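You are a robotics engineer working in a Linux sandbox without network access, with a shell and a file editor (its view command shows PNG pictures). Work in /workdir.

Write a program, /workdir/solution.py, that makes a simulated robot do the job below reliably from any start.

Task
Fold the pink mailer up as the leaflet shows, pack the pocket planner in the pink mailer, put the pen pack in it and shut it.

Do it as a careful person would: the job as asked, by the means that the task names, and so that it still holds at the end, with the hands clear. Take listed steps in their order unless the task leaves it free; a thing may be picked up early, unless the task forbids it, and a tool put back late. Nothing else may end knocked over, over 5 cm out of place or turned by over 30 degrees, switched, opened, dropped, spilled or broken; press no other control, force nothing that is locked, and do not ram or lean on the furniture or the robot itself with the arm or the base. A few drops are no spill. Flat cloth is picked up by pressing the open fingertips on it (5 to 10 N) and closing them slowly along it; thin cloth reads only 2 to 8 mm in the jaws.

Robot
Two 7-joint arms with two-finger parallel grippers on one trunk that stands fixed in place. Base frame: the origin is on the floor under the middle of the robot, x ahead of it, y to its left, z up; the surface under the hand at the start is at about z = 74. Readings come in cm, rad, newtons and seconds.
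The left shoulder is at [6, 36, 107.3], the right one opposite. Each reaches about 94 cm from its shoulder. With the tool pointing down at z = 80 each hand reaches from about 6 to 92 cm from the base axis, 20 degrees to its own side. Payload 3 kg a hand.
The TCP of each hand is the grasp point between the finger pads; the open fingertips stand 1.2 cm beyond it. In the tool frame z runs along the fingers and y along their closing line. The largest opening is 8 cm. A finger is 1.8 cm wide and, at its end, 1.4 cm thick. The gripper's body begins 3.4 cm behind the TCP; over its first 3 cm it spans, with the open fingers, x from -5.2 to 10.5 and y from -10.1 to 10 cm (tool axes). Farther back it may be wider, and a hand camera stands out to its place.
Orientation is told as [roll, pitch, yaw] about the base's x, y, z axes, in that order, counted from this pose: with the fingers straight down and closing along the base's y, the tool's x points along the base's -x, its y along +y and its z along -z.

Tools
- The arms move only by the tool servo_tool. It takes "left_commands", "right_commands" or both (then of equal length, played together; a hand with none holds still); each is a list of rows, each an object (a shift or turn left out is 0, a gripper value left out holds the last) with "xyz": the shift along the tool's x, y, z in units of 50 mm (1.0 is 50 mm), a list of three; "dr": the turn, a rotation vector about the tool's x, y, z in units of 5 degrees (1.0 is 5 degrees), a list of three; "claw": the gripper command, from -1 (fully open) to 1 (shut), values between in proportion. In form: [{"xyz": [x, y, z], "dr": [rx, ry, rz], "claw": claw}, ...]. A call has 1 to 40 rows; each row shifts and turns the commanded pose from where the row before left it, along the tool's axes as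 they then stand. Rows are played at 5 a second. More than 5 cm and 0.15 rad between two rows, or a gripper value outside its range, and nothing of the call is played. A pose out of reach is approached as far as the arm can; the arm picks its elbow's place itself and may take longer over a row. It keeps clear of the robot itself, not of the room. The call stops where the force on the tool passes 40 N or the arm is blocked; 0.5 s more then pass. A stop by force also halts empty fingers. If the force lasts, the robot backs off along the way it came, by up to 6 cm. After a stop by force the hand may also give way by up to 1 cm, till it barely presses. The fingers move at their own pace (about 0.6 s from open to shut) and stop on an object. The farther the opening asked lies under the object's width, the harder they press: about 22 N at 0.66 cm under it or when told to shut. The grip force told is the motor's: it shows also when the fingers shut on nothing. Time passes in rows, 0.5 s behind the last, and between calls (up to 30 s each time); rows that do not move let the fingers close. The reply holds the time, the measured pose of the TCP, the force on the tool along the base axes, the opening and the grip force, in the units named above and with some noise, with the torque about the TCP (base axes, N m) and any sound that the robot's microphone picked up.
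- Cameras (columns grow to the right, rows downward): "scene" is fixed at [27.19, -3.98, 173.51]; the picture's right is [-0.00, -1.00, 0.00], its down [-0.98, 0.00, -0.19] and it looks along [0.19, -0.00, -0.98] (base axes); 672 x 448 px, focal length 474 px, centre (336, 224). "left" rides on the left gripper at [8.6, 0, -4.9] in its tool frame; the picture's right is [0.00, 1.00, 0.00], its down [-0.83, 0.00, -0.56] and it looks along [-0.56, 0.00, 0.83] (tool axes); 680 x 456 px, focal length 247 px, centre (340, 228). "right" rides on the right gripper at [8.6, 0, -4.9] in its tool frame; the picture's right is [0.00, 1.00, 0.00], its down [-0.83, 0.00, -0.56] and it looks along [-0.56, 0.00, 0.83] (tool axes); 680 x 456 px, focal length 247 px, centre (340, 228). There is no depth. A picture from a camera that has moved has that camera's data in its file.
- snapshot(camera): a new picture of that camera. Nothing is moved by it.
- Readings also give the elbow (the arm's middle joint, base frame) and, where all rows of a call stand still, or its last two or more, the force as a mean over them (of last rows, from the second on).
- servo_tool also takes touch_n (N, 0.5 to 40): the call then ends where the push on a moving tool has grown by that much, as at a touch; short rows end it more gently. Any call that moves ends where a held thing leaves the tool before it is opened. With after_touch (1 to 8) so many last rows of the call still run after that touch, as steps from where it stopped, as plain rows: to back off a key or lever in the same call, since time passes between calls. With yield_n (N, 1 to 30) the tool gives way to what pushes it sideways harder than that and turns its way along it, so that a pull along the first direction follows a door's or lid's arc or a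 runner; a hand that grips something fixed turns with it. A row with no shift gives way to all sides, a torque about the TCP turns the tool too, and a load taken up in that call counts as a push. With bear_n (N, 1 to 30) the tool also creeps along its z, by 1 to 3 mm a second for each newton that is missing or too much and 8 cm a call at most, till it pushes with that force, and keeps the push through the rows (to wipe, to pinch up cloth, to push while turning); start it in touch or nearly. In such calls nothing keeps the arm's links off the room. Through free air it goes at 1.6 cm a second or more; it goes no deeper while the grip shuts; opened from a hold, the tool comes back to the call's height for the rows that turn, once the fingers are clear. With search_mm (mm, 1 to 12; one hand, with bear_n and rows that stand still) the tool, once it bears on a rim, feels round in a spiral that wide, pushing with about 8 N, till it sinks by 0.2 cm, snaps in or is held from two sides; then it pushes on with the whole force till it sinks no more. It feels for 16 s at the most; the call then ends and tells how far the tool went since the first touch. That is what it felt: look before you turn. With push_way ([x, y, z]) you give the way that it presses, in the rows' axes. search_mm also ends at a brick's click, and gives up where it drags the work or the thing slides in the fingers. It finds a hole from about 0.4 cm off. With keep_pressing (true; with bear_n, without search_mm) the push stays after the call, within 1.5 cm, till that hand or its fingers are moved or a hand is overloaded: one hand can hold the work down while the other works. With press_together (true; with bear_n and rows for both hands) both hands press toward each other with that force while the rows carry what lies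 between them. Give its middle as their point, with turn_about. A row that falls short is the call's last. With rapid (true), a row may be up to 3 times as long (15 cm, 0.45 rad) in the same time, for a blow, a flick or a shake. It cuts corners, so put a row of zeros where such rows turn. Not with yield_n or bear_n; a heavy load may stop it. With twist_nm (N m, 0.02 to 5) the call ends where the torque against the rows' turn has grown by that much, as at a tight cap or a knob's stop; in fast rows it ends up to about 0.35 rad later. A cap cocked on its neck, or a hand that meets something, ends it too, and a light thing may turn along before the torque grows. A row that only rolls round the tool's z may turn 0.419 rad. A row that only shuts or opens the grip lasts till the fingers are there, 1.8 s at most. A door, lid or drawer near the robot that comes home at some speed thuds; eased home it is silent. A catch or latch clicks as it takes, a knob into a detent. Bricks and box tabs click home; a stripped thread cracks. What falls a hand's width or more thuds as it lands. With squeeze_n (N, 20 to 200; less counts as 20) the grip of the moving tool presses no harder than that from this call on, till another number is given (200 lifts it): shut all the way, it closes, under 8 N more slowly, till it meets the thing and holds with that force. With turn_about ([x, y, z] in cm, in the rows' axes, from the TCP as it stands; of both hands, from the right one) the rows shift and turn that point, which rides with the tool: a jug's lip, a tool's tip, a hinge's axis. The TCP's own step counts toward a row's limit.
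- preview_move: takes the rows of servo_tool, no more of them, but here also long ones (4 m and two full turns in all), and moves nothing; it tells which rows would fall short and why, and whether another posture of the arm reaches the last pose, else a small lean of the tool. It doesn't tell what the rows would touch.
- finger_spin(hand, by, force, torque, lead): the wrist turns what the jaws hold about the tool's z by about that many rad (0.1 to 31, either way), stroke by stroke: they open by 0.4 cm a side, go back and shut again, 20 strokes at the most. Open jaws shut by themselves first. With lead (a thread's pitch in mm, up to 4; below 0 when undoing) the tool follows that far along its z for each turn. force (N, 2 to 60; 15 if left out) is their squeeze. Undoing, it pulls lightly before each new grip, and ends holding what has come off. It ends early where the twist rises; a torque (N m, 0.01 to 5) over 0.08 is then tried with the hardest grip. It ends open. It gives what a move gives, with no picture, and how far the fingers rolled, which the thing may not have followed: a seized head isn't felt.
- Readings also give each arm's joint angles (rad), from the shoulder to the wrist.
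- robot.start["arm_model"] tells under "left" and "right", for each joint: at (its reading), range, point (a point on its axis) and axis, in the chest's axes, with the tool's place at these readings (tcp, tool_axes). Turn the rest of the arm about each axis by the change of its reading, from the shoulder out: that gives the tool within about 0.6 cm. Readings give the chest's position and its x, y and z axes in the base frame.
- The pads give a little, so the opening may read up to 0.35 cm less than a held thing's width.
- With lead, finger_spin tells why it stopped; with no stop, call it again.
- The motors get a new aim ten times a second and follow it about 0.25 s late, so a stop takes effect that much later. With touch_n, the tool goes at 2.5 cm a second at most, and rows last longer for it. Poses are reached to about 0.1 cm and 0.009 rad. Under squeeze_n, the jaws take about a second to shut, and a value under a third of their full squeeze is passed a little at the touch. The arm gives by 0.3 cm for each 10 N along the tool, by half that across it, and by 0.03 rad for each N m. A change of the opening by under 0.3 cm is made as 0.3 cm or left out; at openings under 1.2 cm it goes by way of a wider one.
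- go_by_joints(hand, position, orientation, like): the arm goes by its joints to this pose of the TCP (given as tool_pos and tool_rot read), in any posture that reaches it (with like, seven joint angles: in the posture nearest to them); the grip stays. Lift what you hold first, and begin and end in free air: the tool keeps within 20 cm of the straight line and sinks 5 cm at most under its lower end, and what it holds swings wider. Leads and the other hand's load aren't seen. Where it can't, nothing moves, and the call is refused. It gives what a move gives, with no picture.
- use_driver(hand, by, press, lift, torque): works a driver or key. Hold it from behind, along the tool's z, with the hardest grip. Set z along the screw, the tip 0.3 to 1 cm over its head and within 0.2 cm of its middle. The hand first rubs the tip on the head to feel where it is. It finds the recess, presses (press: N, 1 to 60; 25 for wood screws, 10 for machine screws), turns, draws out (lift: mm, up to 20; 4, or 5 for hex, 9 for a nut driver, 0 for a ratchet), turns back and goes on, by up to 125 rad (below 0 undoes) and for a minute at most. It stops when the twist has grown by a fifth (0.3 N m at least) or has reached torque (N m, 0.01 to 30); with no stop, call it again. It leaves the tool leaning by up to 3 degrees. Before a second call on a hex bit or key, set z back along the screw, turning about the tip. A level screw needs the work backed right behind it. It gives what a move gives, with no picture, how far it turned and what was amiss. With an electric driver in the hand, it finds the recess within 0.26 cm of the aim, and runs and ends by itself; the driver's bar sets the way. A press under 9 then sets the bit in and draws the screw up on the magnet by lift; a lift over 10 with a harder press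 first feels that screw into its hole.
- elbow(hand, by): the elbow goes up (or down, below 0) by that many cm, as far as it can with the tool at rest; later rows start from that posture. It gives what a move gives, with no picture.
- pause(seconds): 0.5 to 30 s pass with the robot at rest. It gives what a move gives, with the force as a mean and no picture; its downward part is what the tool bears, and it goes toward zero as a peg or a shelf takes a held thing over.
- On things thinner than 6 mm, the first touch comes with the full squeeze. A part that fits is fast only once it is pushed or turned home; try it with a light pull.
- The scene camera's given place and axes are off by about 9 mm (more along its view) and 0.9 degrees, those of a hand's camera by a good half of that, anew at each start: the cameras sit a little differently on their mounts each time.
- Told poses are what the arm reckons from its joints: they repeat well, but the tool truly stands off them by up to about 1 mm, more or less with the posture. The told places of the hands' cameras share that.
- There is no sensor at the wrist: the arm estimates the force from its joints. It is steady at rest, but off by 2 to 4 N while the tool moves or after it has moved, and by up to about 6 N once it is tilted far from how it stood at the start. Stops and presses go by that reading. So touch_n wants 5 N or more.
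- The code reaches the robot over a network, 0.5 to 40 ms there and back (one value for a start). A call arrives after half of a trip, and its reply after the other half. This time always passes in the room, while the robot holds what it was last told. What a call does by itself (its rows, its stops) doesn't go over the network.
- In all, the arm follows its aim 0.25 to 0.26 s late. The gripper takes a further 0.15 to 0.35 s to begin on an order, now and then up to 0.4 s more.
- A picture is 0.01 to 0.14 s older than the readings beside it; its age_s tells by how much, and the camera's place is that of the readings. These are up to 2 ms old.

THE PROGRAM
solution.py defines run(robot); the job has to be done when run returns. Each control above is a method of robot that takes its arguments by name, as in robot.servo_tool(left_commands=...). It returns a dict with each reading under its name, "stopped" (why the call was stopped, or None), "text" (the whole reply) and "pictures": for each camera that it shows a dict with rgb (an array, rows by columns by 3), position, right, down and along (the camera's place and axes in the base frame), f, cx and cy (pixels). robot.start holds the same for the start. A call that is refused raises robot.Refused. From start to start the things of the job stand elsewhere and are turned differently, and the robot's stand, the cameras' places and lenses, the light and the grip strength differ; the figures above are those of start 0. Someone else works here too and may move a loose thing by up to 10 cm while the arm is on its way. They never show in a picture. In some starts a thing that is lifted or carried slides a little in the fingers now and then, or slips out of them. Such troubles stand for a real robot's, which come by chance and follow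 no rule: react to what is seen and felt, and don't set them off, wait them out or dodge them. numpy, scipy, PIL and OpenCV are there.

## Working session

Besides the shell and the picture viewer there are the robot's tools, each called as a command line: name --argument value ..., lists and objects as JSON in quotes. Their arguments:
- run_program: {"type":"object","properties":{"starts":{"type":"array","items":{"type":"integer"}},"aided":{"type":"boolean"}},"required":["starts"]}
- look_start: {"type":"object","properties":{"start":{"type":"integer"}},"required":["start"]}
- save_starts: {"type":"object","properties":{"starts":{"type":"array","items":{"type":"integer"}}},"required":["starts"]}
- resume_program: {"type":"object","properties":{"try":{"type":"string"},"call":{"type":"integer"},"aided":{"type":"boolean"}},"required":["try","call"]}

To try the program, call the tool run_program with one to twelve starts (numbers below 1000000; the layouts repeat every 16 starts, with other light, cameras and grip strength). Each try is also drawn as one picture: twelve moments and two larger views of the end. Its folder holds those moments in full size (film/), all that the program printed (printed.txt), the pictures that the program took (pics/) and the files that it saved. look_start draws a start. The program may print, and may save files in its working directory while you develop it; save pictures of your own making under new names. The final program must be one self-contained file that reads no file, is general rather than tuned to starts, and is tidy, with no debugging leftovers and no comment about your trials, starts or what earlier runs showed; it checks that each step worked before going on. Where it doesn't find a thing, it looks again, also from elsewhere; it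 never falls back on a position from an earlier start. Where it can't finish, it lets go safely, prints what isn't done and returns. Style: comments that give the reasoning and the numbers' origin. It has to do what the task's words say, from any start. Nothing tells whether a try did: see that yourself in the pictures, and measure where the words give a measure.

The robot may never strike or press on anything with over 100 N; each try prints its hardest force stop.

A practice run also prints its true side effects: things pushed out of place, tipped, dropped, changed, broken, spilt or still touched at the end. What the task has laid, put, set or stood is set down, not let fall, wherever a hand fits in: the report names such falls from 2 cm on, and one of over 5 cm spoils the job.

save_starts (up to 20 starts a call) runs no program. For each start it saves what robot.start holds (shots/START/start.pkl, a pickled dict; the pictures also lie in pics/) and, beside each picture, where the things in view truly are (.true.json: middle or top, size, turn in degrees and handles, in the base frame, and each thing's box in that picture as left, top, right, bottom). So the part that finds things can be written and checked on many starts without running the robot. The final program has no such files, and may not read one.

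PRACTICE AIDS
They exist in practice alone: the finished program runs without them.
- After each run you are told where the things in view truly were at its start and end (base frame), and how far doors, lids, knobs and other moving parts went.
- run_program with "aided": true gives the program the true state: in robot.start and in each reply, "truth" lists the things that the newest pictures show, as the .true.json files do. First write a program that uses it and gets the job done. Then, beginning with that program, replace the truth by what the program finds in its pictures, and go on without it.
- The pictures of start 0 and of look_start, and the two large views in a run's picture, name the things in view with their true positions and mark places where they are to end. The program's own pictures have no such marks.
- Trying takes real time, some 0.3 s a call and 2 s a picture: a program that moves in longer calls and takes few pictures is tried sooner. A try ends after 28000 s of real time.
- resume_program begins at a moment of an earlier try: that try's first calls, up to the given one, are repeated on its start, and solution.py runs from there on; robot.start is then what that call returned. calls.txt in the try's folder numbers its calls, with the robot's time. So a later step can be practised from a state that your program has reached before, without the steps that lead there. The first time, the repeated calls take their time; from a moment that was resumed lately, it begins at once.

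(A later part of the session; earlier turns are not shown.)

```bash
cd /workdir; ls; cat lib.py; cat st1.py; cat st2.py; cat e15.py; cat last.sh
```

```text
e1.py
e10.py
e11.py
e12.py
e13.py
e14.py
e15.py
e16.py
e2.py
e3.py
e4.py
e5.py
e6.py
e7.py
e8.py
e9.py
fit2.py
fit3.py
fit4.py
fitmeet.py
g1.py
kin.py
last.sh
lib.py
lib0.py
lib1.py
meet2.pkl
mysim.py
pics
runs
s1.pkl
s2.pkl
shots
solution.py
st1.py
st2.py
start0
t1.py
t2.py
t3.py
v
import numpy as np, cv2, pickle
from scipy.spatial.transform import Rotation as Rot
np.set_printoptions(precision=2, suppress=True, linewidth=200)
R0 = np.diag([-1., 1., -1.])
def Rx(d): return Rot.from_euler('x', d, degrees=True).as_matrix()
def Ry(d): return Rot.from_euler('y', d, degrees=True).as_matrix()
def Rz(d): return Rot.from_euler('z', d, degrees=True).as_matrix()
def V(*a): return np.array(a, float)
def sd(a): return np.sin(np.radians(a))
def cd(a): return np.cos(np.radians(a))
def wrap(a): return (a + 180) % 360 - 180
def span(a, b, step): return np.linspace(a, b, int(np.ceil(abs(b - a) / step - 1e-9)) + 1)
CAM = V(8.6, 0, -4.9)
TIP = 1.23
H = ('left', 'right')
SH = {'front wall': 'F', 'back wall': 'B', 'lid': 'L', 'tuck flap': 'T', 'left front ear': 'lf', 'right front ear': 'rf', 'left back ear': 'lb', 'right back ear': 'rb',
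      'left outer wall': 'lO', 'left wall top': 'lT', 'left inner wall': 'lI', 'right outer wall': 'rO', 'right wall top': 'rT', 'right inner wall': 'rI', 'left lid wing': 'lW', 'right lid wing': 'rW'}
def ori(az, lean=0, lean_az=None):
    """camera (tool x) toward azimuth az; the hand leans by lean toward azimuth lean_az"""
    if lean_az is None: lean_az = az
    return Rz(lean_az) @ Ry(lean) @ Rz(-lean_az) @ Rz(az - 180) @ R0
class Frame:
    def __init__(s, o, M): s.o = np.array(o, float); s.M = M
    def sub(s, o=(0, 0, 0), turn=0): return Frame(s.pt(o), s.M @ Rz(turn))
    def mirror(s, side): return Frame(s.o, s.M @ np.diag([side, 1., 1.]))
    def pt(s, p): return s.o + s.M @ np.array(p, float)
    def local(s, p): return s.M.T @ (np.array(p, float) - s.o)
    def __call__(s, p, R, gap=None, pt=(0, 0, 0)):
        """waypoint that puts the tool point pt (from the tip centre) at p"""
        tcp = s.pt(np.array(p, float) - R @ (np.array(pt, float) + V(0, 0, TIP)))
        return (tcp, s.M @ R @ np.diag([1, np.sign(np.linalg.det(s.M)), 1]), gap)
class Bot:
    def __init__(s, robot):
        s.r = robot; s.last = robot.start; s.cmd = {}; s.n = 0; s.T = {}; s.F = Frame((0, 0, 74), np.eye(3))
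        for h in H: s.sync(h)
        s.read()
    def read(s): s.T = {x['name']: x for x in (s.last.get('truth') or [])}
    def frame(s):
        m = s.T['pink mailer']; yaw = m['yaw']
        P = [(t['pivot'], n) for n, t in s.T.items() if 'axis' in t and n[12:] in ('front wall', 'back wall', 'left outer wall', 'right outer wall')]
        if P:
            es = [wrap(np.degrees(np.arctan2(s.T[n]['axis'][1], s.T[n]['axis'][0])) - yaw + 45) % 90 - 45 for p, n in P]
            yaw += np.clip(np.mean(es), -.5, .5)
        s.F = Frame((m['centre'][0], m['centre'][1], 74), Rz(yaw)); s.yaw = yaw
        return s.F
    def sync(s, h): s.cmd[h] = s.pose(h)
    def pose(s, h): return np.array(s.last[h + '_tool_pos'], float), Rot.from_euler('xyz', s.last[h + '_tool_rot']).as_matrix() @ R0
    def tip(s, h):
        p, R = s.pose(h); return p + TIP * R[:, 2]
    def force(s, h): return np.array(s.last[h + '_wrist_force'])
    def go(s, moves, step=4.0, turn=0.13, say=None, hold=0, **kw):
        W = {h: list(w) for h, w in moves.items()}
        K = max(len(w) for w in W.values())
        for h in W: W[h] += [W[h][-1]] * (K - len(W[h]))
        rows = {h: [] for h in W}; ends = {h: [] for h in W}; cur = {h: s.cmd[h] for h in W}
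        for k in range(K):
            rv = {h: Rot.from_matrix(cur[h][1].T @ W[h][k][1]).as_rotvec() for h in W}
            n = max(1, int(np.ceil(max(max(np.linalg.norm(W[h][k][0] - cur[h][0]) / step, np.linalg.norm(rv[h]) / turn) for h in W) - 1e-6)))
            for h in W:
                p, R = cur[h]; d = (W[h][k][0] - p) / n
                for i in range(n):
                    row = {'xyz': list(R.T @ d / 5), 'dr': list(np.degrees(rv[h] / n) / 5)}
                    if W[h][k][2] is not None: row['claw'] = float(1 - W[h][k][2] / 4)
                    rows[h].append(row); R = R @ Rot.from_rotvec(rv[h] / n).as_matrix(); p = p + d
                    ends[h].append((p, R))
                cur[h] = (p, R)
        for h in W:
            rows[h] += [{}] * hold; ends[h] += [ends[h][-1]] * hold
        N = len(rows[h]); notes = []
        for i in range(0, N, 40):
            s.last = s.r.servo_tool(**{h + '_commands': rows[h][i:i + 40] for h in W}, **kw); s.n += 1
            for h in W: s.cmd[h] = ends[h][min(N, i + 40) - 1]
            notes += [l for l in s.last['text'].split('\n') if l and not any(k in l.split(':')[0] for k in ('time_s', 'tool_pos', 'tool_rot', 'wrist_force', 'mean force', 'torque', 'finger_gap', 'grip_force', 'joint angles', 'elbow', 'chest', 'joints allow', 'stops so far', 'stopped in'))]
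            if s.last['stopped']:
                print('STOP', s.last['stopped'][:90])
                for h in W: s.sync(h)
                break
            if 'out of reach' in s.last['text']:
                for h in W: s.sync(h)
                break
        if notes: print('  NOTE', s.n, *notes)
        s.read()
        if say is not None: s.say(say)
        return s.last
    def pause(s, t): s.last = s.r.pause(seconds=t); s.n += 1; s.read()
    def ang(s): return {SH[n[12:]]: t['now'] for n, t in s.T.items() if n[12:] in SH}
    def say(s, txt=''):
        m = s.T.get('pink mailer'); a = s.ang(); f = lambda v, d=1: '[' + ' '.join('%.*f' % (d, x) for x in v) + ']'
        print('%s #%d' % (txt, s.n), *['%s%s F%s' % (h[0].upper(), f(s.F.local(s.tip(h))), f(s.F.M.T @ s.force(h), 0)) for h in H],
              '' if not m else 'M%s %.0f t%s' % (f(s.F.local(m['centre'])), wrap(m['yaw'] - s.yaw), m['tilt']), ' '.join('%s=%.0f' % (k, a[k]) for k in SH.values() if k in a and abs(a[k]) > 1.5))
    def snap(s, c, name=None):
        s.last = dict(s.last, **s.r.snapshot(camera=c)); s.n += 1; s.read()
        p = s.last['pictures'][c]
        if name: pickle.dump(dict(p, truth=s.T), open(name + '.pkl', 'wb'))
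        return p
    def overview(s, c=None):
        if c is None: c = s.frame().pt((0, 5, 0))
        s.go({'left': [(V(*c[:2], 74) + V(2, 0, 28), Ry(30) @ R0, 8)], 'right': [(V(45, -30, 105), R0, 8)]})
        s.snap('left'); return s.frame()
BOARD = .29
FRONT = V(-.9, 0, 0)     # fingertip edge on the side away from the camera
def blend(keys, step):
    out = []
    for a, c in zip(keys, keys[1:]):
        a, c = V(*a), V(*c)
        out += [a + (c - a) * t for t in span(0, 1, step / max(step, np.abs(c - a).max()))[1:]]
    return out
def press(b, h, F, p, az, lean, gap, force=20, lean_az=None, high=8):
    R = ori(az, lean, lean_az); p = V(p[0], p[1], BOARD + .9 * abs(sd(lean)))
    b.go({h: [F(p + V(0, 0, high), R, gap), F(p + V(0, 0, .8), R)]})
    b.go({h: [F(p - V(0, 0, force / 25), R)]}, step=.4)
def release(b, h, up=8):
    p, R = b.cmd[h]
    b.go({h: [(p + V(0, 0, 1.5), R, None), (p + V(0, 0, up), R, None)]}, step=2)
def lift_edge(b, h, E, r, lean=12, bite=.4, top=55, say=None):
    """E: origin on the hinge, the panel reaches out along -y to r. Ends with the panel at 50 degrees on the finger."""
    g = 6.5; w = g / 2 + .7
    A = V(-.9, -w, 0); B = V(-.9, w, 0)
    def P(x, a, rr): return V(x, -rr * cd(a), rr * sd(a))
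    def Q(lean, roll, yaw): return Rz(yaw) @ Ry(-roll) @ ori(-90, lean)
    def finger(pt): 
        p, R = b.pose(h); return E.local(p + R @ (pt + V(0, 0, TIP)))
    R = Q(-lean, -4, 6); rr = r - bite; out = P(w, 0, r + .6)
    b.go({h: [E(out + V(0, 0, 3), R, g, A), E(out + V(0, 0, .5), R, g, A)]})
    b.go({h: [E(out + V(0, 0, -.1), R, g, A), E(P(w, 0, rr) + V(0, 0, -.05), R, g, A)]}, step=.25, say=say)
    b.go({h: [E(P(w, 8 * t, rr), Q(-lean, -4 + 5 * t, 6), g, A) for t in (.25, .5, .75, 1)]}, say=say)
    at = finger(A); sag = V(0, 0, rr * sd(8) - at[2])
    edge = np.hypot(at[1], at[2]) - .18
    if say is not None: print(' edge %.2f' % (edge - r), end='')
    a1 = np.degrees(.95 / r); roll = 4
    rr = edge - bite + .1
    b.go({h: [E(P(w, a1, rr) + sag, Q(-lean, roll, y), g, A) for y in (6, 3, 1, -1)]}, say=say)
    way = []
    for a in span(a1, top, 2.5):
        u = np.interp(a, [30, 50], [1, 0])
        way.append(E(P(-w, a, rr - .15 + np.interp(a, [25, 45], [0, bite - .1])) + sag * u, Q(np.interp(a, [20, 55], [-lean, 40]), roll * u, np.interp(a, [a1, a1 + 6], [-2, -6]) * u), g, B - V(0, 0, .55)))
    b.go({h: way}, turn=.09, say=say)
def wall_way(E, a0, a1, r=4.8):
    way = []
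    for a in span(a0, a1, 5):
        way.append(E(V(0, -r * cd(a) - .15 * sd(a), .15 + r * sd(a) - .15 * cd(a)), ori(-90, 40), None, FRONT))
    return way
def arrange(b, F, to, yaw):
    pivot = V(0, 4.5, 0); p0 = F.pt(pivot); p1 = Frame((*to, 74), Rz(yaw)).pt(pivot); turn = wrap(yaw - b.yaw); az = 160 - turn / 2
    at = lambda p, t, z: Frame(p, np.eye(3))((0, 0, BOARD + z), ori(az + turn * t), 8)
    b.go({'left': [at(p0, 0, 8), at(p0, 0, .8)]})
    b.go({'left': [at(p0, 0, -.55)]}, step=.4, say='on')
    b.go({'left': [at(p1, 0, -.55), at(p1, .5, -.55), at(p1, 1, -.55)]}, step=1.5, say='slid')
    b.go({'left': [at(p1, 1, 2), at(p1, 1, 12)]})
def front_wall(b, F):
    E = F.sub((0, -5.4, 0))
    b.go({'left': [F((0, -20, 15), ori(-90))], 'right': [F((0, 10, 15), ori(90))]})
    press(b, 'right', F, (0, 2.5), 90, 22, 6, 25)
    b.snap('left')
    for i in range(4):
        lift_edge(b, 'left', E, 5.75); b.say('lift')
        if b.ang()['F'] > 30: break
        b.go({'left': [E((0, -7, 6), ori(-90))]})
    b.go({'left': wall_way(E, 60, 125)}, say='over')
    b.pause(3)
    b.go({'left': wall_way(E, 120, 65) + [E((0, -6, 9), ori(-90, 20))]}, say='front')
    release(b, 'right')
def swing(F, B, A, short=0, gap=None, out=0, x=0):
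    P = V(x, 5.4 - (10.8 - short) * cd(B), .145 + (10.8 - short) * sd(B)); phi = B + A
    return F(P + (2.3 + out) * V(0, -cd(phi), sd(phi)), Rx(90 - phi) @ ori(0), gap)
def back_wall(b, F, grab=True):
    if grab:
        b.go({'left': [swing(F, 0, 85, 0, 5, 7), swing(F, 0, 85, 0, 5)]})
        b.go({'left': [swing(F, 0, 85, 0, 0)]}, hold=3, say='pinch')
    press(b, 'right', F, (0, 20.3), 90, 20, 6, 22)
    K = [(0, 85, 0), (10, 80, .4), (25, 75, .7), (45, 55, .7), (70, 25, .7), (92, 5, .6)]
    for k in zip(K, K[1:]):
        b.go({'left': [swing(F, *q) for q in blend(k, 5)]}, say=str(k[1]))
    b.go({'right': [F((0, 21, 3), ori(90, 20)), F((0, 45, 14), ori(90, 20))]}, say='free')
    K = [(92, 5, .6), (115, 0, .5), (133, -5, .3)]
    for k in zip(K, K[1:]):
        b.go({'left': [swing(F, *q) for q in blend(k, 5)]}, say=str(k[1]))
    b.pause(10)
    K = [(133, -5, .3), (85, 20, 0), (40, 55, 0), (0, 92, 0)]
    for k in zip(K, K[1:]):
        b.go({'left': [swing(F, *q) for q in blend(k, 5)]}, say=str(k[1]))
    b.go({'left': [swing(F, 0, 90, 0, 4)]}, hold=3, say='open')
    b.go({'left': [swing(F, 0, 90, 0, 4, 7)]}, say='up')
def run(robot):
    b = Bot(robot); F = b.overview()
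    for i in range(3):
        arrange(b, F, (52, 22), 180); F = b.overview(); print(F.o, b.yaw)
        if abs(wrap(b.yaw - 180)) < 5 and np.linalg.norm(F.o[:2] - (52, 22)) < 2: break
    front_wall(b, F); F = b.frame()
    b.go({'right':[F((0,25,15),ori(90))],'left':[F((0,-10,15),ori(0))]}); b.snap('left'); F = b.frame()
    back_wall(b, F)
    b.snap('left'); b.say('end')
#!/bin/bash
cd /workdir; d=$(ls -d runs/* | sort -V | tail -1); echo $d; cat $d/printed.txt
```

```bash
cd /workdir; cat mysim.py; cat kin.py; cat t2.py; cat t3.py; cat g1.py
```

```text
"""Own rough stand-in (floating hands, hinged blank) for planning; calibrated from practice runs."""
import numpy as np, mujoco, cv2
from scipy.spatial.transform import Rotation as Rot
from scipy.spatial import ConvexHull
import kin
R0 = np.diag([-1., 1., -1.]); T = .29
def mir(p): return [(-x, y) for x, y in p]
def sym(p): return p + mir(p)[::-1]
ear = lambda s: [(8.48, s*5.65), (13.02, s*5.65), (13.42, s*6.05), (13.42, s*9.37), (11.02, s*10.8), (8.48, s*10.97)]
PAN = {'floor': (None, (0, 0), None, sym([(8.82, -5.4), (8.82, 5.4)]), 0),
  'front wall': ('floor', (0, -5.4), (-1, 0), sym([(8.48, -5.4), (8.48, -11.15)]), 17),
  'back wall': ('floor', (0, 5.4), (1, 0), sym([(8.48, 5.4), (8.48, 11.3)]), 17),
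  'lid': ('back wall', (0, 11.3), (1, 0), sym([(7.67, 11.3), (7.67, 21.78)]), 15.3),
  'tuck flap': ('lid', (0, 21.78), (1, 0), sym([(7.25, 21.78), (7.25, 24.9), (7, 26), (6.2, 26.8), (5.1, 27.08)]), 14.5)}
for s, n in ((1, 'right'), (-1, 'left')):
    m = (lambda p: p) if s > 0 else mir
    PAN[n + ' front ear'] = ('front wall', (s*8.48, -8.4), (0, -s), m(ear(-1)), 5.4)
    PAN[n + ' back ear'] = ('back wall', (s*8.48, 8.4), (0, -s), m(ear(1)), 5.4)
    PAN[n + ' outer wall'] = ('floor', (s*8.82, 0), (0, -s), m([(8.82, -5.49), (14.72, -5.49), (14.72, 5.49), (8.82, 5.49)]), 10.8)
    PAN[n + ' wall top'] = (n + ' outer wall', (s*14.72, 0), (0, -s), m([(14.72, -5.03), (15.39, -5.03), (15.39, 5.03), (14.72, 5.03)]), 10)
    PAN[n + ' inner wall'] = (n + ' wall top', (s*15.39, 0), (0, -s), m([(15.39, -5.03), (21.07, -4.77), (21.07, 4.77), (15.39, 5.03)]), 10)
    PAN[n + ' lid wing'] = ('lid', (s*7.67, 16.4), (0, -s), m([(7.67, 11.6), (8.8, 11.87), (9.7, 12.41), (10.6, 13.32), (12.68, 15.95), (12.68, 19.4), (7.67, 21.13)]), 9.6)
def box(x0, x1, y0, y1, h0, h1): return [(x, y, 1.23 - h) for x in (x0, x1) for y in (y0, y1) for h in (h0, h1)]
def cyl(r, h0, h1): return [(r*np.cos(a), r*np.sin(a), 1.23 - h) for a in np.arange(12)*np.pi/6 for h in (h0, h1)]
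cube = (np.array([(x, y, z) for x in (-1.4, 1.4) for y in (-1.4, 1.4) for z in (-1.4, 1.4)]) @ Rot.from_euler('y', -34, degrees=True).as_matrix().T + (9.4, 0, -6.1)).tolist()
HAND = {'body': box(-1.9, 1.9, -9.3, 9.3, 4.6, 4.7) + box(-2.1, 2.1, -10.2, 10.2, 5.6, 11) + box(-3.15, 3.15, -3, 3, 12.5, 13.8), 'box': box(-5.2, -2, -1.8, 1.8, 5.7, 9.4), 'cam': cube,
        'rod': box(8, 8.8, -.5, .5, 7.8, 8.6) + box(2.5, 3.3, -.5, .5, 10.8, 11.6), 'wrist': cyl(4.6, 13.8, 30)}
FING = {'tip': box(-.9, .9, 0, 1.4, 0, 1.9), 'mid': box(-.9, .9, .3, 1.4, 1.6, 1.9) + box(-1.05, 1.05, 1.2, 2.65, 3.15, 5)}
def s_(v): return ' '.join('%.6f' % x for x in np.ravel(v))
class Refused(Exception): pass
class Sim:
    Refused = Refused
    def __init__(s, c=(54, 8), yaw=0, ang={}, mu=.35, muf=1., k=.2, items=None, latch=True):
        s.mesh = {}; assets = []; s.k = k; s.latch = latch
        def geom(name, v, extra):
            v = np.array(v, float); s.mesh[name] = v
            assets.append(f'<mesh name="{name}" vertex="{s_(v/100)}"/>')
            return f'<geom name="{name}" type="mesh" mesh="{name}" {extra}/>'
        def body(n):
            par, pv, ax, poly, L = PAN[n]
            v = [(x - pv[0], y - pv[1], z) for x, y in poly for z in (-T/2, T/2)]
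            if par is None: x = f'<body name="{n}" gravcomp=".9" pos="{c[0]/100} {c[1]/100} {.74 + T/200}" euler="0 0 {yaw}"><freejoint name="floor"/>'
            else:
                pp = PAN[par][1]; kk = k*L/17
                lim = '-30 100' if 'top' in n or 'inner' in n else '-150 178'
                x = f'<body name="{n}" gravcomp=".9" pos="{(pv[0]-pp[0])/100} {(pv[1]-pp[1])/100} 0"><joint name="{n}" axis="{ax[0]} {ax[1]} 0" stiffness="{kk}" damping="{kk*.08}" armature="1e-4" range="{lim}"/>'
            return x + geom(n, v, f'density="1700" friction="{mu}"') + ''.join(body(q) for q in PAN if PAN[q][0] == n) + '</body>'
        x = body('floor'); act = ''
        for h in ('left', 'right'):
            x += f'<body name="{h}" gravcomp="1"><inertial pos="0 0 0" mass="2" diaginertia=".02 .02 .02"/>' + ''.join(f'<joint name="{h}{i}" type="slide" axis="{s_(np.eye(3)[i])}" stiffness="{(4500,4500,2600)[i]}" damping="250"/>' for i in range(3))
            x += f'<joint name="{h}b" type="ball" stiffness="33" damping="2"/>' + ''.join(geom(f'{h}:{n}', v, 'friction=".5"') for n, v in HAND.items())
            for sg in (1, -1):
                x += f'<body name="{h}f{sg}" gravcomp="1"><inertial pos="0 0 0" mass=".1" diaginertia="1e-4 1e-4 1e-4"/><joint name="{h}f{sg}" type="slide" axis="0 {sg} 0" range="0 .04" damping="150" armature=".5"/>'
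                x += ''.join(geom(f'{h}:{n}{sg}', np.array(v)*(1, sg, 1), f'friction="{muf}"') for n, v in FING.items()) + '</body>'
                act += f'<position name="{h}f{sg}" joint="{h}f{sg}" kp="6600" forcerange="-22 22"/>'
            x += '</body>'
        s.items = items or {}
        for n, (p, sz, yw, ms) in s.items.items():
            x += f'<body name="{n}" pos="{s_(np.array(p)/100)}" euler="0 0 {yw}"><freejoint name="{n}"/>' + geom(n, [(a*sz[0]/2, b*sz[1]/2, d*sz[2]/2) for a in (-1, 1) for b in (-1, 1) for d in (-1, 1)], f'mass="{ms}" friction="{mu}"') + '</body>'
        eq = ''.join(f'<joint joint1="{h}f1" joint2="{h}f-1" solref=".005 1"/>' for h in ('left', 'right'))
        eq += ''.join(f'<connect name="{n}" body1="{n} inner wall" body2="floor" anchor="{sg*.059} 0 0" active="false" solref=".01 1"/>' for sg, n in ((1, 'right'), (-1, 'left')))
        ex = ''.join(f'<exclude body1="{h}f1" body2="{h}f-1"/>' for h in ('left', 'right')) + ''.join(f'<exclude body1="{n} inner wall" body2="{n} outer wall"/>' for n in ('left', 'right'))
        xml = f'''<mujoco><option timestep=".002" integrator="implicitfast" cone="elliptic" impratio="10" noslip_iterations="3"><flag multiccd="enable"/></option><default><geom solref=".005 1" solimp=".97 .995 .001"/></default><asset>{"".join(assets)}</asset>
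        <worldbody><geom name="table" type="plane" size="2 2 .1" pos="0 0 .74" friction="{mu}"/>{x}</worldbody><actuator>{act}</actuator><equality>{eq}</equality><contact>{ex}</contact></mujoco>'''
        s.m = m = mujoco.MjModel.from_xml_string(xml); s.d = d = mujoco.MjData(m)
        for sg, n in ((1, 'right'), (-1, 'left')): m.eq_data[m.equality(n).id, 3:6] = (sg*.0815, 0, 0)
        s.J = [n for n in PAN if n != 'floor']; s.qa = np.array([m.joint(n).qposadr[0] for n in s.J]); s.soft = np.ones(len(s.J))
        for n, a in ang.items():
            a, r = a if isinstance(a, tuple) else (a, a)
            i = m.joint(n).qposadr[0]; d.qpos[i] = np.radians(a); m.qpos_spring[i] = np.radians(r)
        s.cmd = {'left': (np.array([55., 30, 105]), R0), 'right': (np.array([55., -25, 105]), R0)}; s.gap = {'left': 8., 'right': 8.}
        s.log = []; s.touch = {}; s.fmax = 0; s.arm = {h: kin.Arm(h) for h in s.cmd}; s.q = {h: s.arm[h].q0 for h in s.cmd}; s.warn = {}
        for h in s.cmd: s.place(h, *s.cmd[h], 8)
        s.run(20); s.start = s.reply()
    def place(s, h, p, R, gap):
        s.cmd[h] = (p, R); s.gap[h] = gap; s.aim(h, p, R); i = s.m.joint(h + '0').qposadr[0]
        s.d.qpos[i:i+7] = s.m.qpos_spring[i:i+7]; s.d.qpos[i+7:i+9] = gap/200; mujoco.mj_forward(s.m, s.d)
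    def aim(s, h, p, R):
        i = s.m.joint(h + '0').qposadr[0]; s.m.qpos_spring[i:i+3] = p/100; s.m.qpos_spring[i+3:i+7] = Rot.from_matrix(R).as_quat(scalar_first=True)
        for sg in (1, -1): s.d.actuator(f'{h}f{sg}').ctrl = (s.gap[h] - (.7 if s.gap[h] < .05 else 0))/200
    def run(s, n):
        m, d = s.m, s.d
        for _ in range(n):
            mujoco.mj_step(m, d, 10)
            q = np.degrees(d.qpos[s.qa]); r = np.degrees(m.qpos_spring[s.qa]); e = np.maximum(15, 8 + .43*abs(q))
            s.soft += np.where(abs(q - r) > .97*e*s.soft, (.82 - s.soft)*.02/5, 0); e *= s.soft
            m.qpos_spring[s.qa] = np.radians(np.clip(r, q - e, q + e))
            if s.latch:
                for sg, nm in ((1, 'right'), (-1, 'left')):
                    b = d.body(nm + ' inner wall'); f = d.body('floor')
                    p = f.xmat.reshape(3, 3).T @ (b.xpos + b.xmat.reshape(3, 3) @ (sg*.059, 0, 0) - f.xpos)*100
                    if abs(p[0] - sg*8.15) < .25 and abs(p[2]) < .3 and not d.eq_active[m.equality(nm).id]: d.eq_active[m.equality(nm).id] = 1; print('CLICK', nm)
            if round(d.time/.02) % 5 == 0:
                f6 = np.zeros(6)
                for i in range(d.ncon):
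                    g = sorted(m.geom(x).name for x in d.contact[i].geom)
                    if ':' in g[0] + g[1] and 'tip' not in g[0] + g[1] or (':' in g[0] and ':' in g[1]):
                        mujoco.mj_contactForce(m, d, i, f6); k = g[0] + '|' + g[1]; s.touch[k] = max(s.touch.get(k, 0), round(float(f6[0]), 1))
    def ghost(s):
        K = {}
        def worst(k, v): s.warn[k] = min(s.warn.get(k, 99), round(float(v), 1))
        for h in s.cmd:
            s.q[h], e = s.arm[h].ik(*s.cmd[h], s.q[h]); K[h] = s.arm[h].fk(s.q[h])
            if e > .003: worst(h + ' unreached', -e*30)
            m = np.minimum(s.q[h] - s.arm[h].lim[:, 0], s.arm[h].lim[:, 1] - s.q[h])
            if m.min() < .1: worst('%s j%d' % (h, m.argmin() + 1), m.min())
        a, hh, t = kin.clearance(K['left'], K['right'])
        if a < 2.5: worst('arms', a)
        if hh < 2: worst('hands', hh)
        if t < 2: worst('arm-table', t)
    def force(s, h):
        i = s.m.joint(h + '0').qposadr[0]; j = s.m.joint(h + '0').dofadr[0]
        return (s.d.qpos[i:i+3] - s.m.qpos_spring[i:i+3])*(4500, 4500, 2600) + 250*s.d.qvel[j:j+3]
    def pose(s, h): b = s.d.body(h); return b.xpos*100, b.xmat.reshape(3, 3).copy()
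    def reply(s, stopped=None):
        d = s.d; r = {'stopped': stopped, 'text': '', 'time_s': d.time, 'pictures': {}}
        for h in s.cmd:
            p, R = s.pose(h)
            r.update({h + '_tool_pos': list(p), h + '_tool_rot': list(Rot.from_matrix(R @ R0).as_euler('xyz')), h + '_wrist_force': list(s.force(h)), h + '_mean force': list(s.force(h)), h + '_finger_gap': float(d.joint(h + 'f1').qpos[0] + d.joint(h + 'f-1').qpos[0])*100, h + '_grip_force': abs(float(d.actuator(h + 'f1').force[0]))})
        t = [{'name': 'pink mailer ' + n, 'now': float(np.degrees(d.qpos[a]))} for n, a in zip(s.J, s.qa)]
        for n in ['floor'] + list(s.items):
            p, R = s.pose(n); t.append({'name': 'pink mailer' if n == 'floor' else n, 'centre': list(p), 'yaw': float(np.degrees(np.arctan2(R[1, 0], R[0, 0]))), 'tilt': round(float(np.degrees(np.arccos(min(1, R[2, 2])))))})
        r['truth'] = t
        if s.touch: r['text'] = 'touch ' + str(s.touch).replace(':', ' ').replace("'", ''); s.touch = {}
        if s.warn: r['text'] += ' WARN ' + str(s.warn).replace(':', '').replace("'", ''); s.warn = {}
        s.log.append(d.qpos.copy())
        return r
    def servo_tool(s, left_commands=None, right_commands=None, touch_n=None, **kw):
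        C = {h: c for h, c in (('left', left_commands), ('right', right_commands)) if c}; f0 = {h: s.force(h) for h in C}
        for i in range(len(next(iter(C.values())))):
            st = {h: s.cmd[h] for h in C}
            n = 10 if touch_n is None else max(10, int(max(np.linalg.norm(C[h][i].get('xyz', [0]))*5 for h in C)/2.5*50))
            for j in range(1, n + 1):
                for h in C:
                    row = C[h][i]; p, R = st[h]
                    if 'claw' in row: s.gap[h] = (1 - row['claw'])*4
                    s.cmd[h] = (p + R @ np.array(row.get('xyz', [0, 0, 0]))*5*j/n, R @ Rot.from_rotvec(np.radians(row.get('dr', [0, 0, 0]))*5*j/n).as_matrix()); s.aim(h, *s.cmd[h])
                s.run(1)
                for h in s.cmd:
                    f = np.linalg.norm(s.force(h))
                    if f > 40 or (touch_n and h in C and np.linalg.norm(s.force(h) - f0[h]) > touch_n):
                        for g in (C if f <= 40 else [h]): s.cmd[g] = s.pose(g); s.aim(g, *s.cmd[g])
                        s.run(25); return s.reply('%s force in row %d (%s)' % ('limit' if f > 40 else 'touch', i + 1, h))
            s.ghost()
        s.run(25); return s.reply()
    def pause(s, seconds): s.run(int(seconds*50)); return s.reply()
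    def snapshot(s, camera): return {'pictures': {camera: {}}, 'truth': s.reply()['truth']}
    def save(s): return dict(q=s.d.qpos.copy(), r=s.m.qpos_spring.copy(), eq=s.d.eq_active.copy(), cmd=dict(s.cmd), gap=dict(s.gap), soft=s.soft.copy(), jq=dict(s.q))
    def load(s, z):
        s.d.qpos[:] = z['q']; s.m.qpos_spring[:] = z['r']; s.d.eq_active[:] = z['eq']; s.cmd = dict(z['cmd']); s.gap = dict(z['gap']); s.soft = z['soft'].copy(); s.q = dict(z['jq'])
        for h in s.cmd: s.aim(h, *s.cmd[h])
        s.run(5); s.start = s.reply()
    def draw(s, q=None, az=-60, el=25, sc=9, size=(400, 300), look=(0, 2, 8), frame=None):
        d = mujoco.MjData(s.m); d.qpos[:] = s.d.qpos if q is None else q; mujoco.mj_kinematics(s.m, d)
        f = d.body('floor'); F = f.xmat.reshape(3, 3); Y = Rot.from_euler('z', np.arctan2(F[1, 0], F[0, 0])).as_matrix(); o = f.xpos*100*(1, 1, 0) + (0, 0, 74) + Y @ look
        a, e = np.radians([az, el]); w = Y @ (np.cos(a)*np.cos(e), np.sin(a)*np.cos(e), np.sin(e)); u = Y @ (-np.sin(a), np.cos(a), 0); M = np.array([u, -np.cross(w, u), w])
        im = np.full((size[1], size[0], 3), 235, np.uint8); zb = np.full(size[::-1], -1e9); X, Yy = np.meshgrid(np.arange(size[0]), np.arange(size[1]))
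        for n, v in s.mesh.items():
            b = d.body(s.m.geom(n).bodyid[0]); P = (v @ b.xmat.reshape(3, 3).T + b.xpos*100 - o) @ M.T*sc + (size[0]/2, size[1]/2, 0)
            col = np.array((230, 170, 120) if n.startswith('left:') else (130, 210, 130) if n.startswith('right:') else (60, 200, 220) if n in s.items else (170 + 5*(len(n) % 7), 120 + 9*(len(n) % 7), 245))*(.55 if 'tip' in n else 1)
            hull = ConvexHull(P)
            for tri, eq in zip(hull.simplices, hull.equations):
                if eq[2] < .02: continue
                mk = np.zeros(zb.shape, np.uint8); cv2.fillConvexPoly(mk, np.round(P[tri, :2]*8).astype(np.int32), 1, shift=3); ii = np.nonzero(mk)
                z = np.clip(-(eq[0]*X[ii] + eq[1]*Yy[ii] + eq[3])/eq[2], P[tri, 2].min(), P[tri, 2].max()); k = z > zb[ii]; ii = (ii[0][k], ii[1][k]); zb[ii] = z[k]
                im[ii] = col*(.5 + .5*abs(eq[:3] @ (.4, -.5, .77)))
        ed = (abs(np.diff(zb, axis=0, prepend=zb[:1])) > 8) | (abs(np.diff(zb, axis=1, prepend=zb[:, :1])) > 8); im[ed] = im[ed]//2
        return im
    def sheet(s, idx, name='v/a.png', views=((-60, 25),), cols=4, **kw):
        ims = [cv2.putText(s.draw(s.log[i], az, el, **kw), str(i), (5, 15), 0, .5, (0, 0, 0)) for i in idx for az, el in views]
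        ims += [ims[0]*0]*(-len(ims) % cols)
        cv2.imwrite(name, np.vstack([np.hstack(ims[i:i+cols]) for i in range(0, len(ims), cols)]))
import numpy as np, pickle
from scipy.spatial.transform import Rotation as Rot
_M = pickle.load(open('/workdir/shots/1/start.pkl','rb'))['arm_model']
def _rot(a,t):
    K=np.array([[0,-a[2],a[1]],[a[2],0,-a[0]],[-a[1],a[0],0]]); return np.eye(3)+np.sin(t)*K+(1-np.cos(t))*K@K
class Arm:
    def __init__(s,h):
        m=_M[h]; s.q0=np.array(m['at']); s.lim=np.array(m["range"]); s.lim[3,0]=.55; s.P=np.array(m['point'])+(0,0,107.3); s.A=np.array(m['axis']); s.A/=np.linalg.norm(s.A,axis=1)[:,None]
        s.t=np.array(m['tcp'])+(0,0,107.3); s.R=np.array(m['tool_axes']).T; u,_,v=np.linalg.svd(s.R); s.R=u@v
    def fk(s,q):
        R=np.eye(3); t=np.zeros(3); P=[];A=[]
        for i in range(7):
            P.append(R@s.P[i]+t); A.append(R@s.A[i]); r=_rot(s.A[i],q[i]-s.q0[i]); t=t+R@(s.P[i]-r@s.P[i]); R=R@r
        return R@s.t+t,R@s.R,np.array(P),np.array(A)
    def ik(s,p,R,q=None,n=60):
        q=(s.q0 if q is None else q).copy()
        for _ in range(n):
            t,Rc,P,A=s.fk(q); e=np.r_[(p-t)/30,Rot.from_matrix(R@Rc.T).as_rotvec()]
            if np.abs(e).max()<2e-4: break
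            J=np.vstack([np.cross(A,t-P).T/30,A.T]); free=np.ones(7)
            for k in range(3):
                Jf=J*free; dq=Jf.T@np.linalg.solve(Jf@Jf.T+1e-4*np.eye(6),e); bad=((q>=s.lim[:,1]-1e-6)&(dq>0))|((q<=s.lim[:,0]+1e-6)&(dq<0))
                if not bad.any(): break
                free[bad]=0
            q=np.clip(q+dq*min(1,.25/max(1e-9,np.abs(dq).max())),*s.lim.T)
        return q,np.abs(e).max()
from scipy.spatial.distance import cdist
def balls(K,side):
    p,R,P,A=K; z=R[:,2]; a=p-20.7*z; u=(P[3]-P[5])/39.3; n=A[5]*side
    T=[(p-(h-1.23)*z,4.4) for h in (17,19,22,25,27)]+[((a+P[5])/2,4.4),(P[5],4.8)]
    T+=[(P[5]+n*k,4.6) for k in (4,8.4)]+[(P[5]+n*9.5+u*k,3.3) for k in (5,10)]+[(P[5]+n*7+u*15,3.5)]+[(P[5]+u*k,5.5) for k in (21,26,32,39)]
    return np.array([t[0] for t in T]),np.array([t[1] for t in T])
def _grid(x,y,h): return [(a,b,1.23-c) for a in x for b in y for c in h]
HP=np.array(_grid((-2,2),np.linspace(-10,10,11),(5,8,11))+_grid((-5.2,),(-1.8,1.8),(5.7,7.5,9.4))+_grid((8,10.8),(-1.4,1.4),(5.9,8.7))+_grid((4,6),(0,),(9,11))+_grid((-1,1),(-3,0,3),(0,2.5))+_grid((-3.2,3.2),(-3.2,3.2),(13,)))
def clearance(KL,KR):
    (cl,rl),(cr,rr)=balls(KL,-1),balls(KR,1); hl,hr=HP@KL[1].T+KL[0],HP@KR[1].T+KR[0]
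    return min((cdist(cl,cr)-rl[:,None]-rr).min(),(cdist(hl,cr)-rr).min(),(cdist(hr,cl)-rl).min()),cdist(hl,hr).min(),min((cl[:,2]-rl).min(),(cr[:,2]-rr).min())-74
R0 = np.diag([-1., 1., -1.])
class Ghost:
    """kinematics only"""
    def __init__(s,c=(52,22),yaw=180,ang={}):
        s.arm={h:Arm(h) for h in ('left','right')}; s.q={h:a.q0 for h,a in s.arm.items()}; s.cmd={h:a.fk(a.q0)[:2] for h,a in s.arm.items()}
        s.truth=[{'name':'pink mailer','centre':[*c,74.1],'yaw':yaw,'tilt':0}]+[{'name':'pink mailer '+k,'now':v} for k,v in ang.items()]; s.w={}; s.start=s.reply()
    def reply(s):
        r={'stopped':None,'text':'','truth':s.truth,'pictures':{'left':0,'right':0}}
        for h,(p,R) in s.cmd.items(): r.update({h+'_tool_pos':list(p),h+'_tool_rot':list(Rot.from_matrix(R@R0).as_euler('xyz')),h+'_wrist_force':[0,0,0],h+'_finger_gap':.3,h+'_grip_force':20})
        return r
    def worst(s,k,v): s.w[k]=min(s.w.get(k,99),round(float(v),1))
    def servo_tool(s,left_commands=None,right_commands=None,**kw):
        C={h:c for h,c in (('left',left_commands),('right',right_commands)) if c}; n=len(next(iter(C.values())))
        for i in range(n):
            for h in C:
                p,R=s.cmd[h]; row=C[h][i]; s.cmd[h]=(p+R@np.array(row.get('xyz',[0,0,0]))*5,R@Rot.from_rotvec(np.radians(row.get('dr',[0,0,0]))*5).as_matrix())
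            if i%2 and i<n-1: continue
            K={}
            for h in s.cmd:
                s.q[h],e=s.arm[h].ik(*s.cmd[h],s.q[h],20); K[h]=s.arm[h].fk(s.q[h])
                if e>.003: s.worst(h[0]+'!',-e*30)
                m=np.minimum(s.q[h]-s.arm[h].lim[:,0],s.arm[h].lim[:,1]-s.q[h])
                if m.min()<.25: s.worst(h[0]+str(m.argmin()+1),m.min())
            a,hh,t=clearance(K['left'],K['right']); s.worst('a',a); s.worst('h',hh)
            if t<3: s.worst('t',t)
        return s.reply()
    def pause(s,seconds): return s.reply()
    def snapshot(s,camera): return s.reply()
    def take(s): w,s.w=s.w,{}; return ' '.join('%s%s'%(k,':%g'%v) for k,v in w.items())
import mysim,time,pickle
exec(open('lib.py').read()); exec(open('st1.py').read()); exec(open('st2.py').read())
S=mysim.Sim(c=(52,22),yaw=180,ang={'front wall':80}); b=Bot(S); F=b.frame()
b.go({'right':[F((0,25,15),ori(90))],'left':[F((0,-10,15),ori(0))]}); n=len(S.log)
back_wall(b,F)
pickle.dump(S.save(),open('s2.pkl','wb'))
import mysim
exec(open('solution.py').read())
S=mysim.Sim(yaw=6); run(S)
import kin,io,contextlib,json,glob
exec(open('lib.py').read()); exec(open('st1.py').read()); exec(open('st2.py').read())
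Bot.say=lambda s,t='':0
print({x['foot_top_z'][0] for f in glob.glob('shots/*/pics/*.true.json') for x in (lambda d:d if isinstance(d,list) else d['things'])(json.load(open(f))) if x['name']=='pink mailer'})
for c in ((49,18),(49,25),(58,18),(58,25)):
  for yaw in (145,160,175,190):
    G=kin.Ghost(c,yaw,{'front wall':50}); b=Bot(G); F=b.frame()
    b.go({'left': [F((0, -20, 15), ori(-90))], 'right': [F((0, 10, 15), ori(90))]}); G.take()
    front_wall(b,F); a=G.take()
    b.go({'right':[F((0,25,15),ori(90))],'left':[F((0,-10,15),ori(0))]}); back_wall(b,F)
    print(c,yaw,a,'|',G.take())
```

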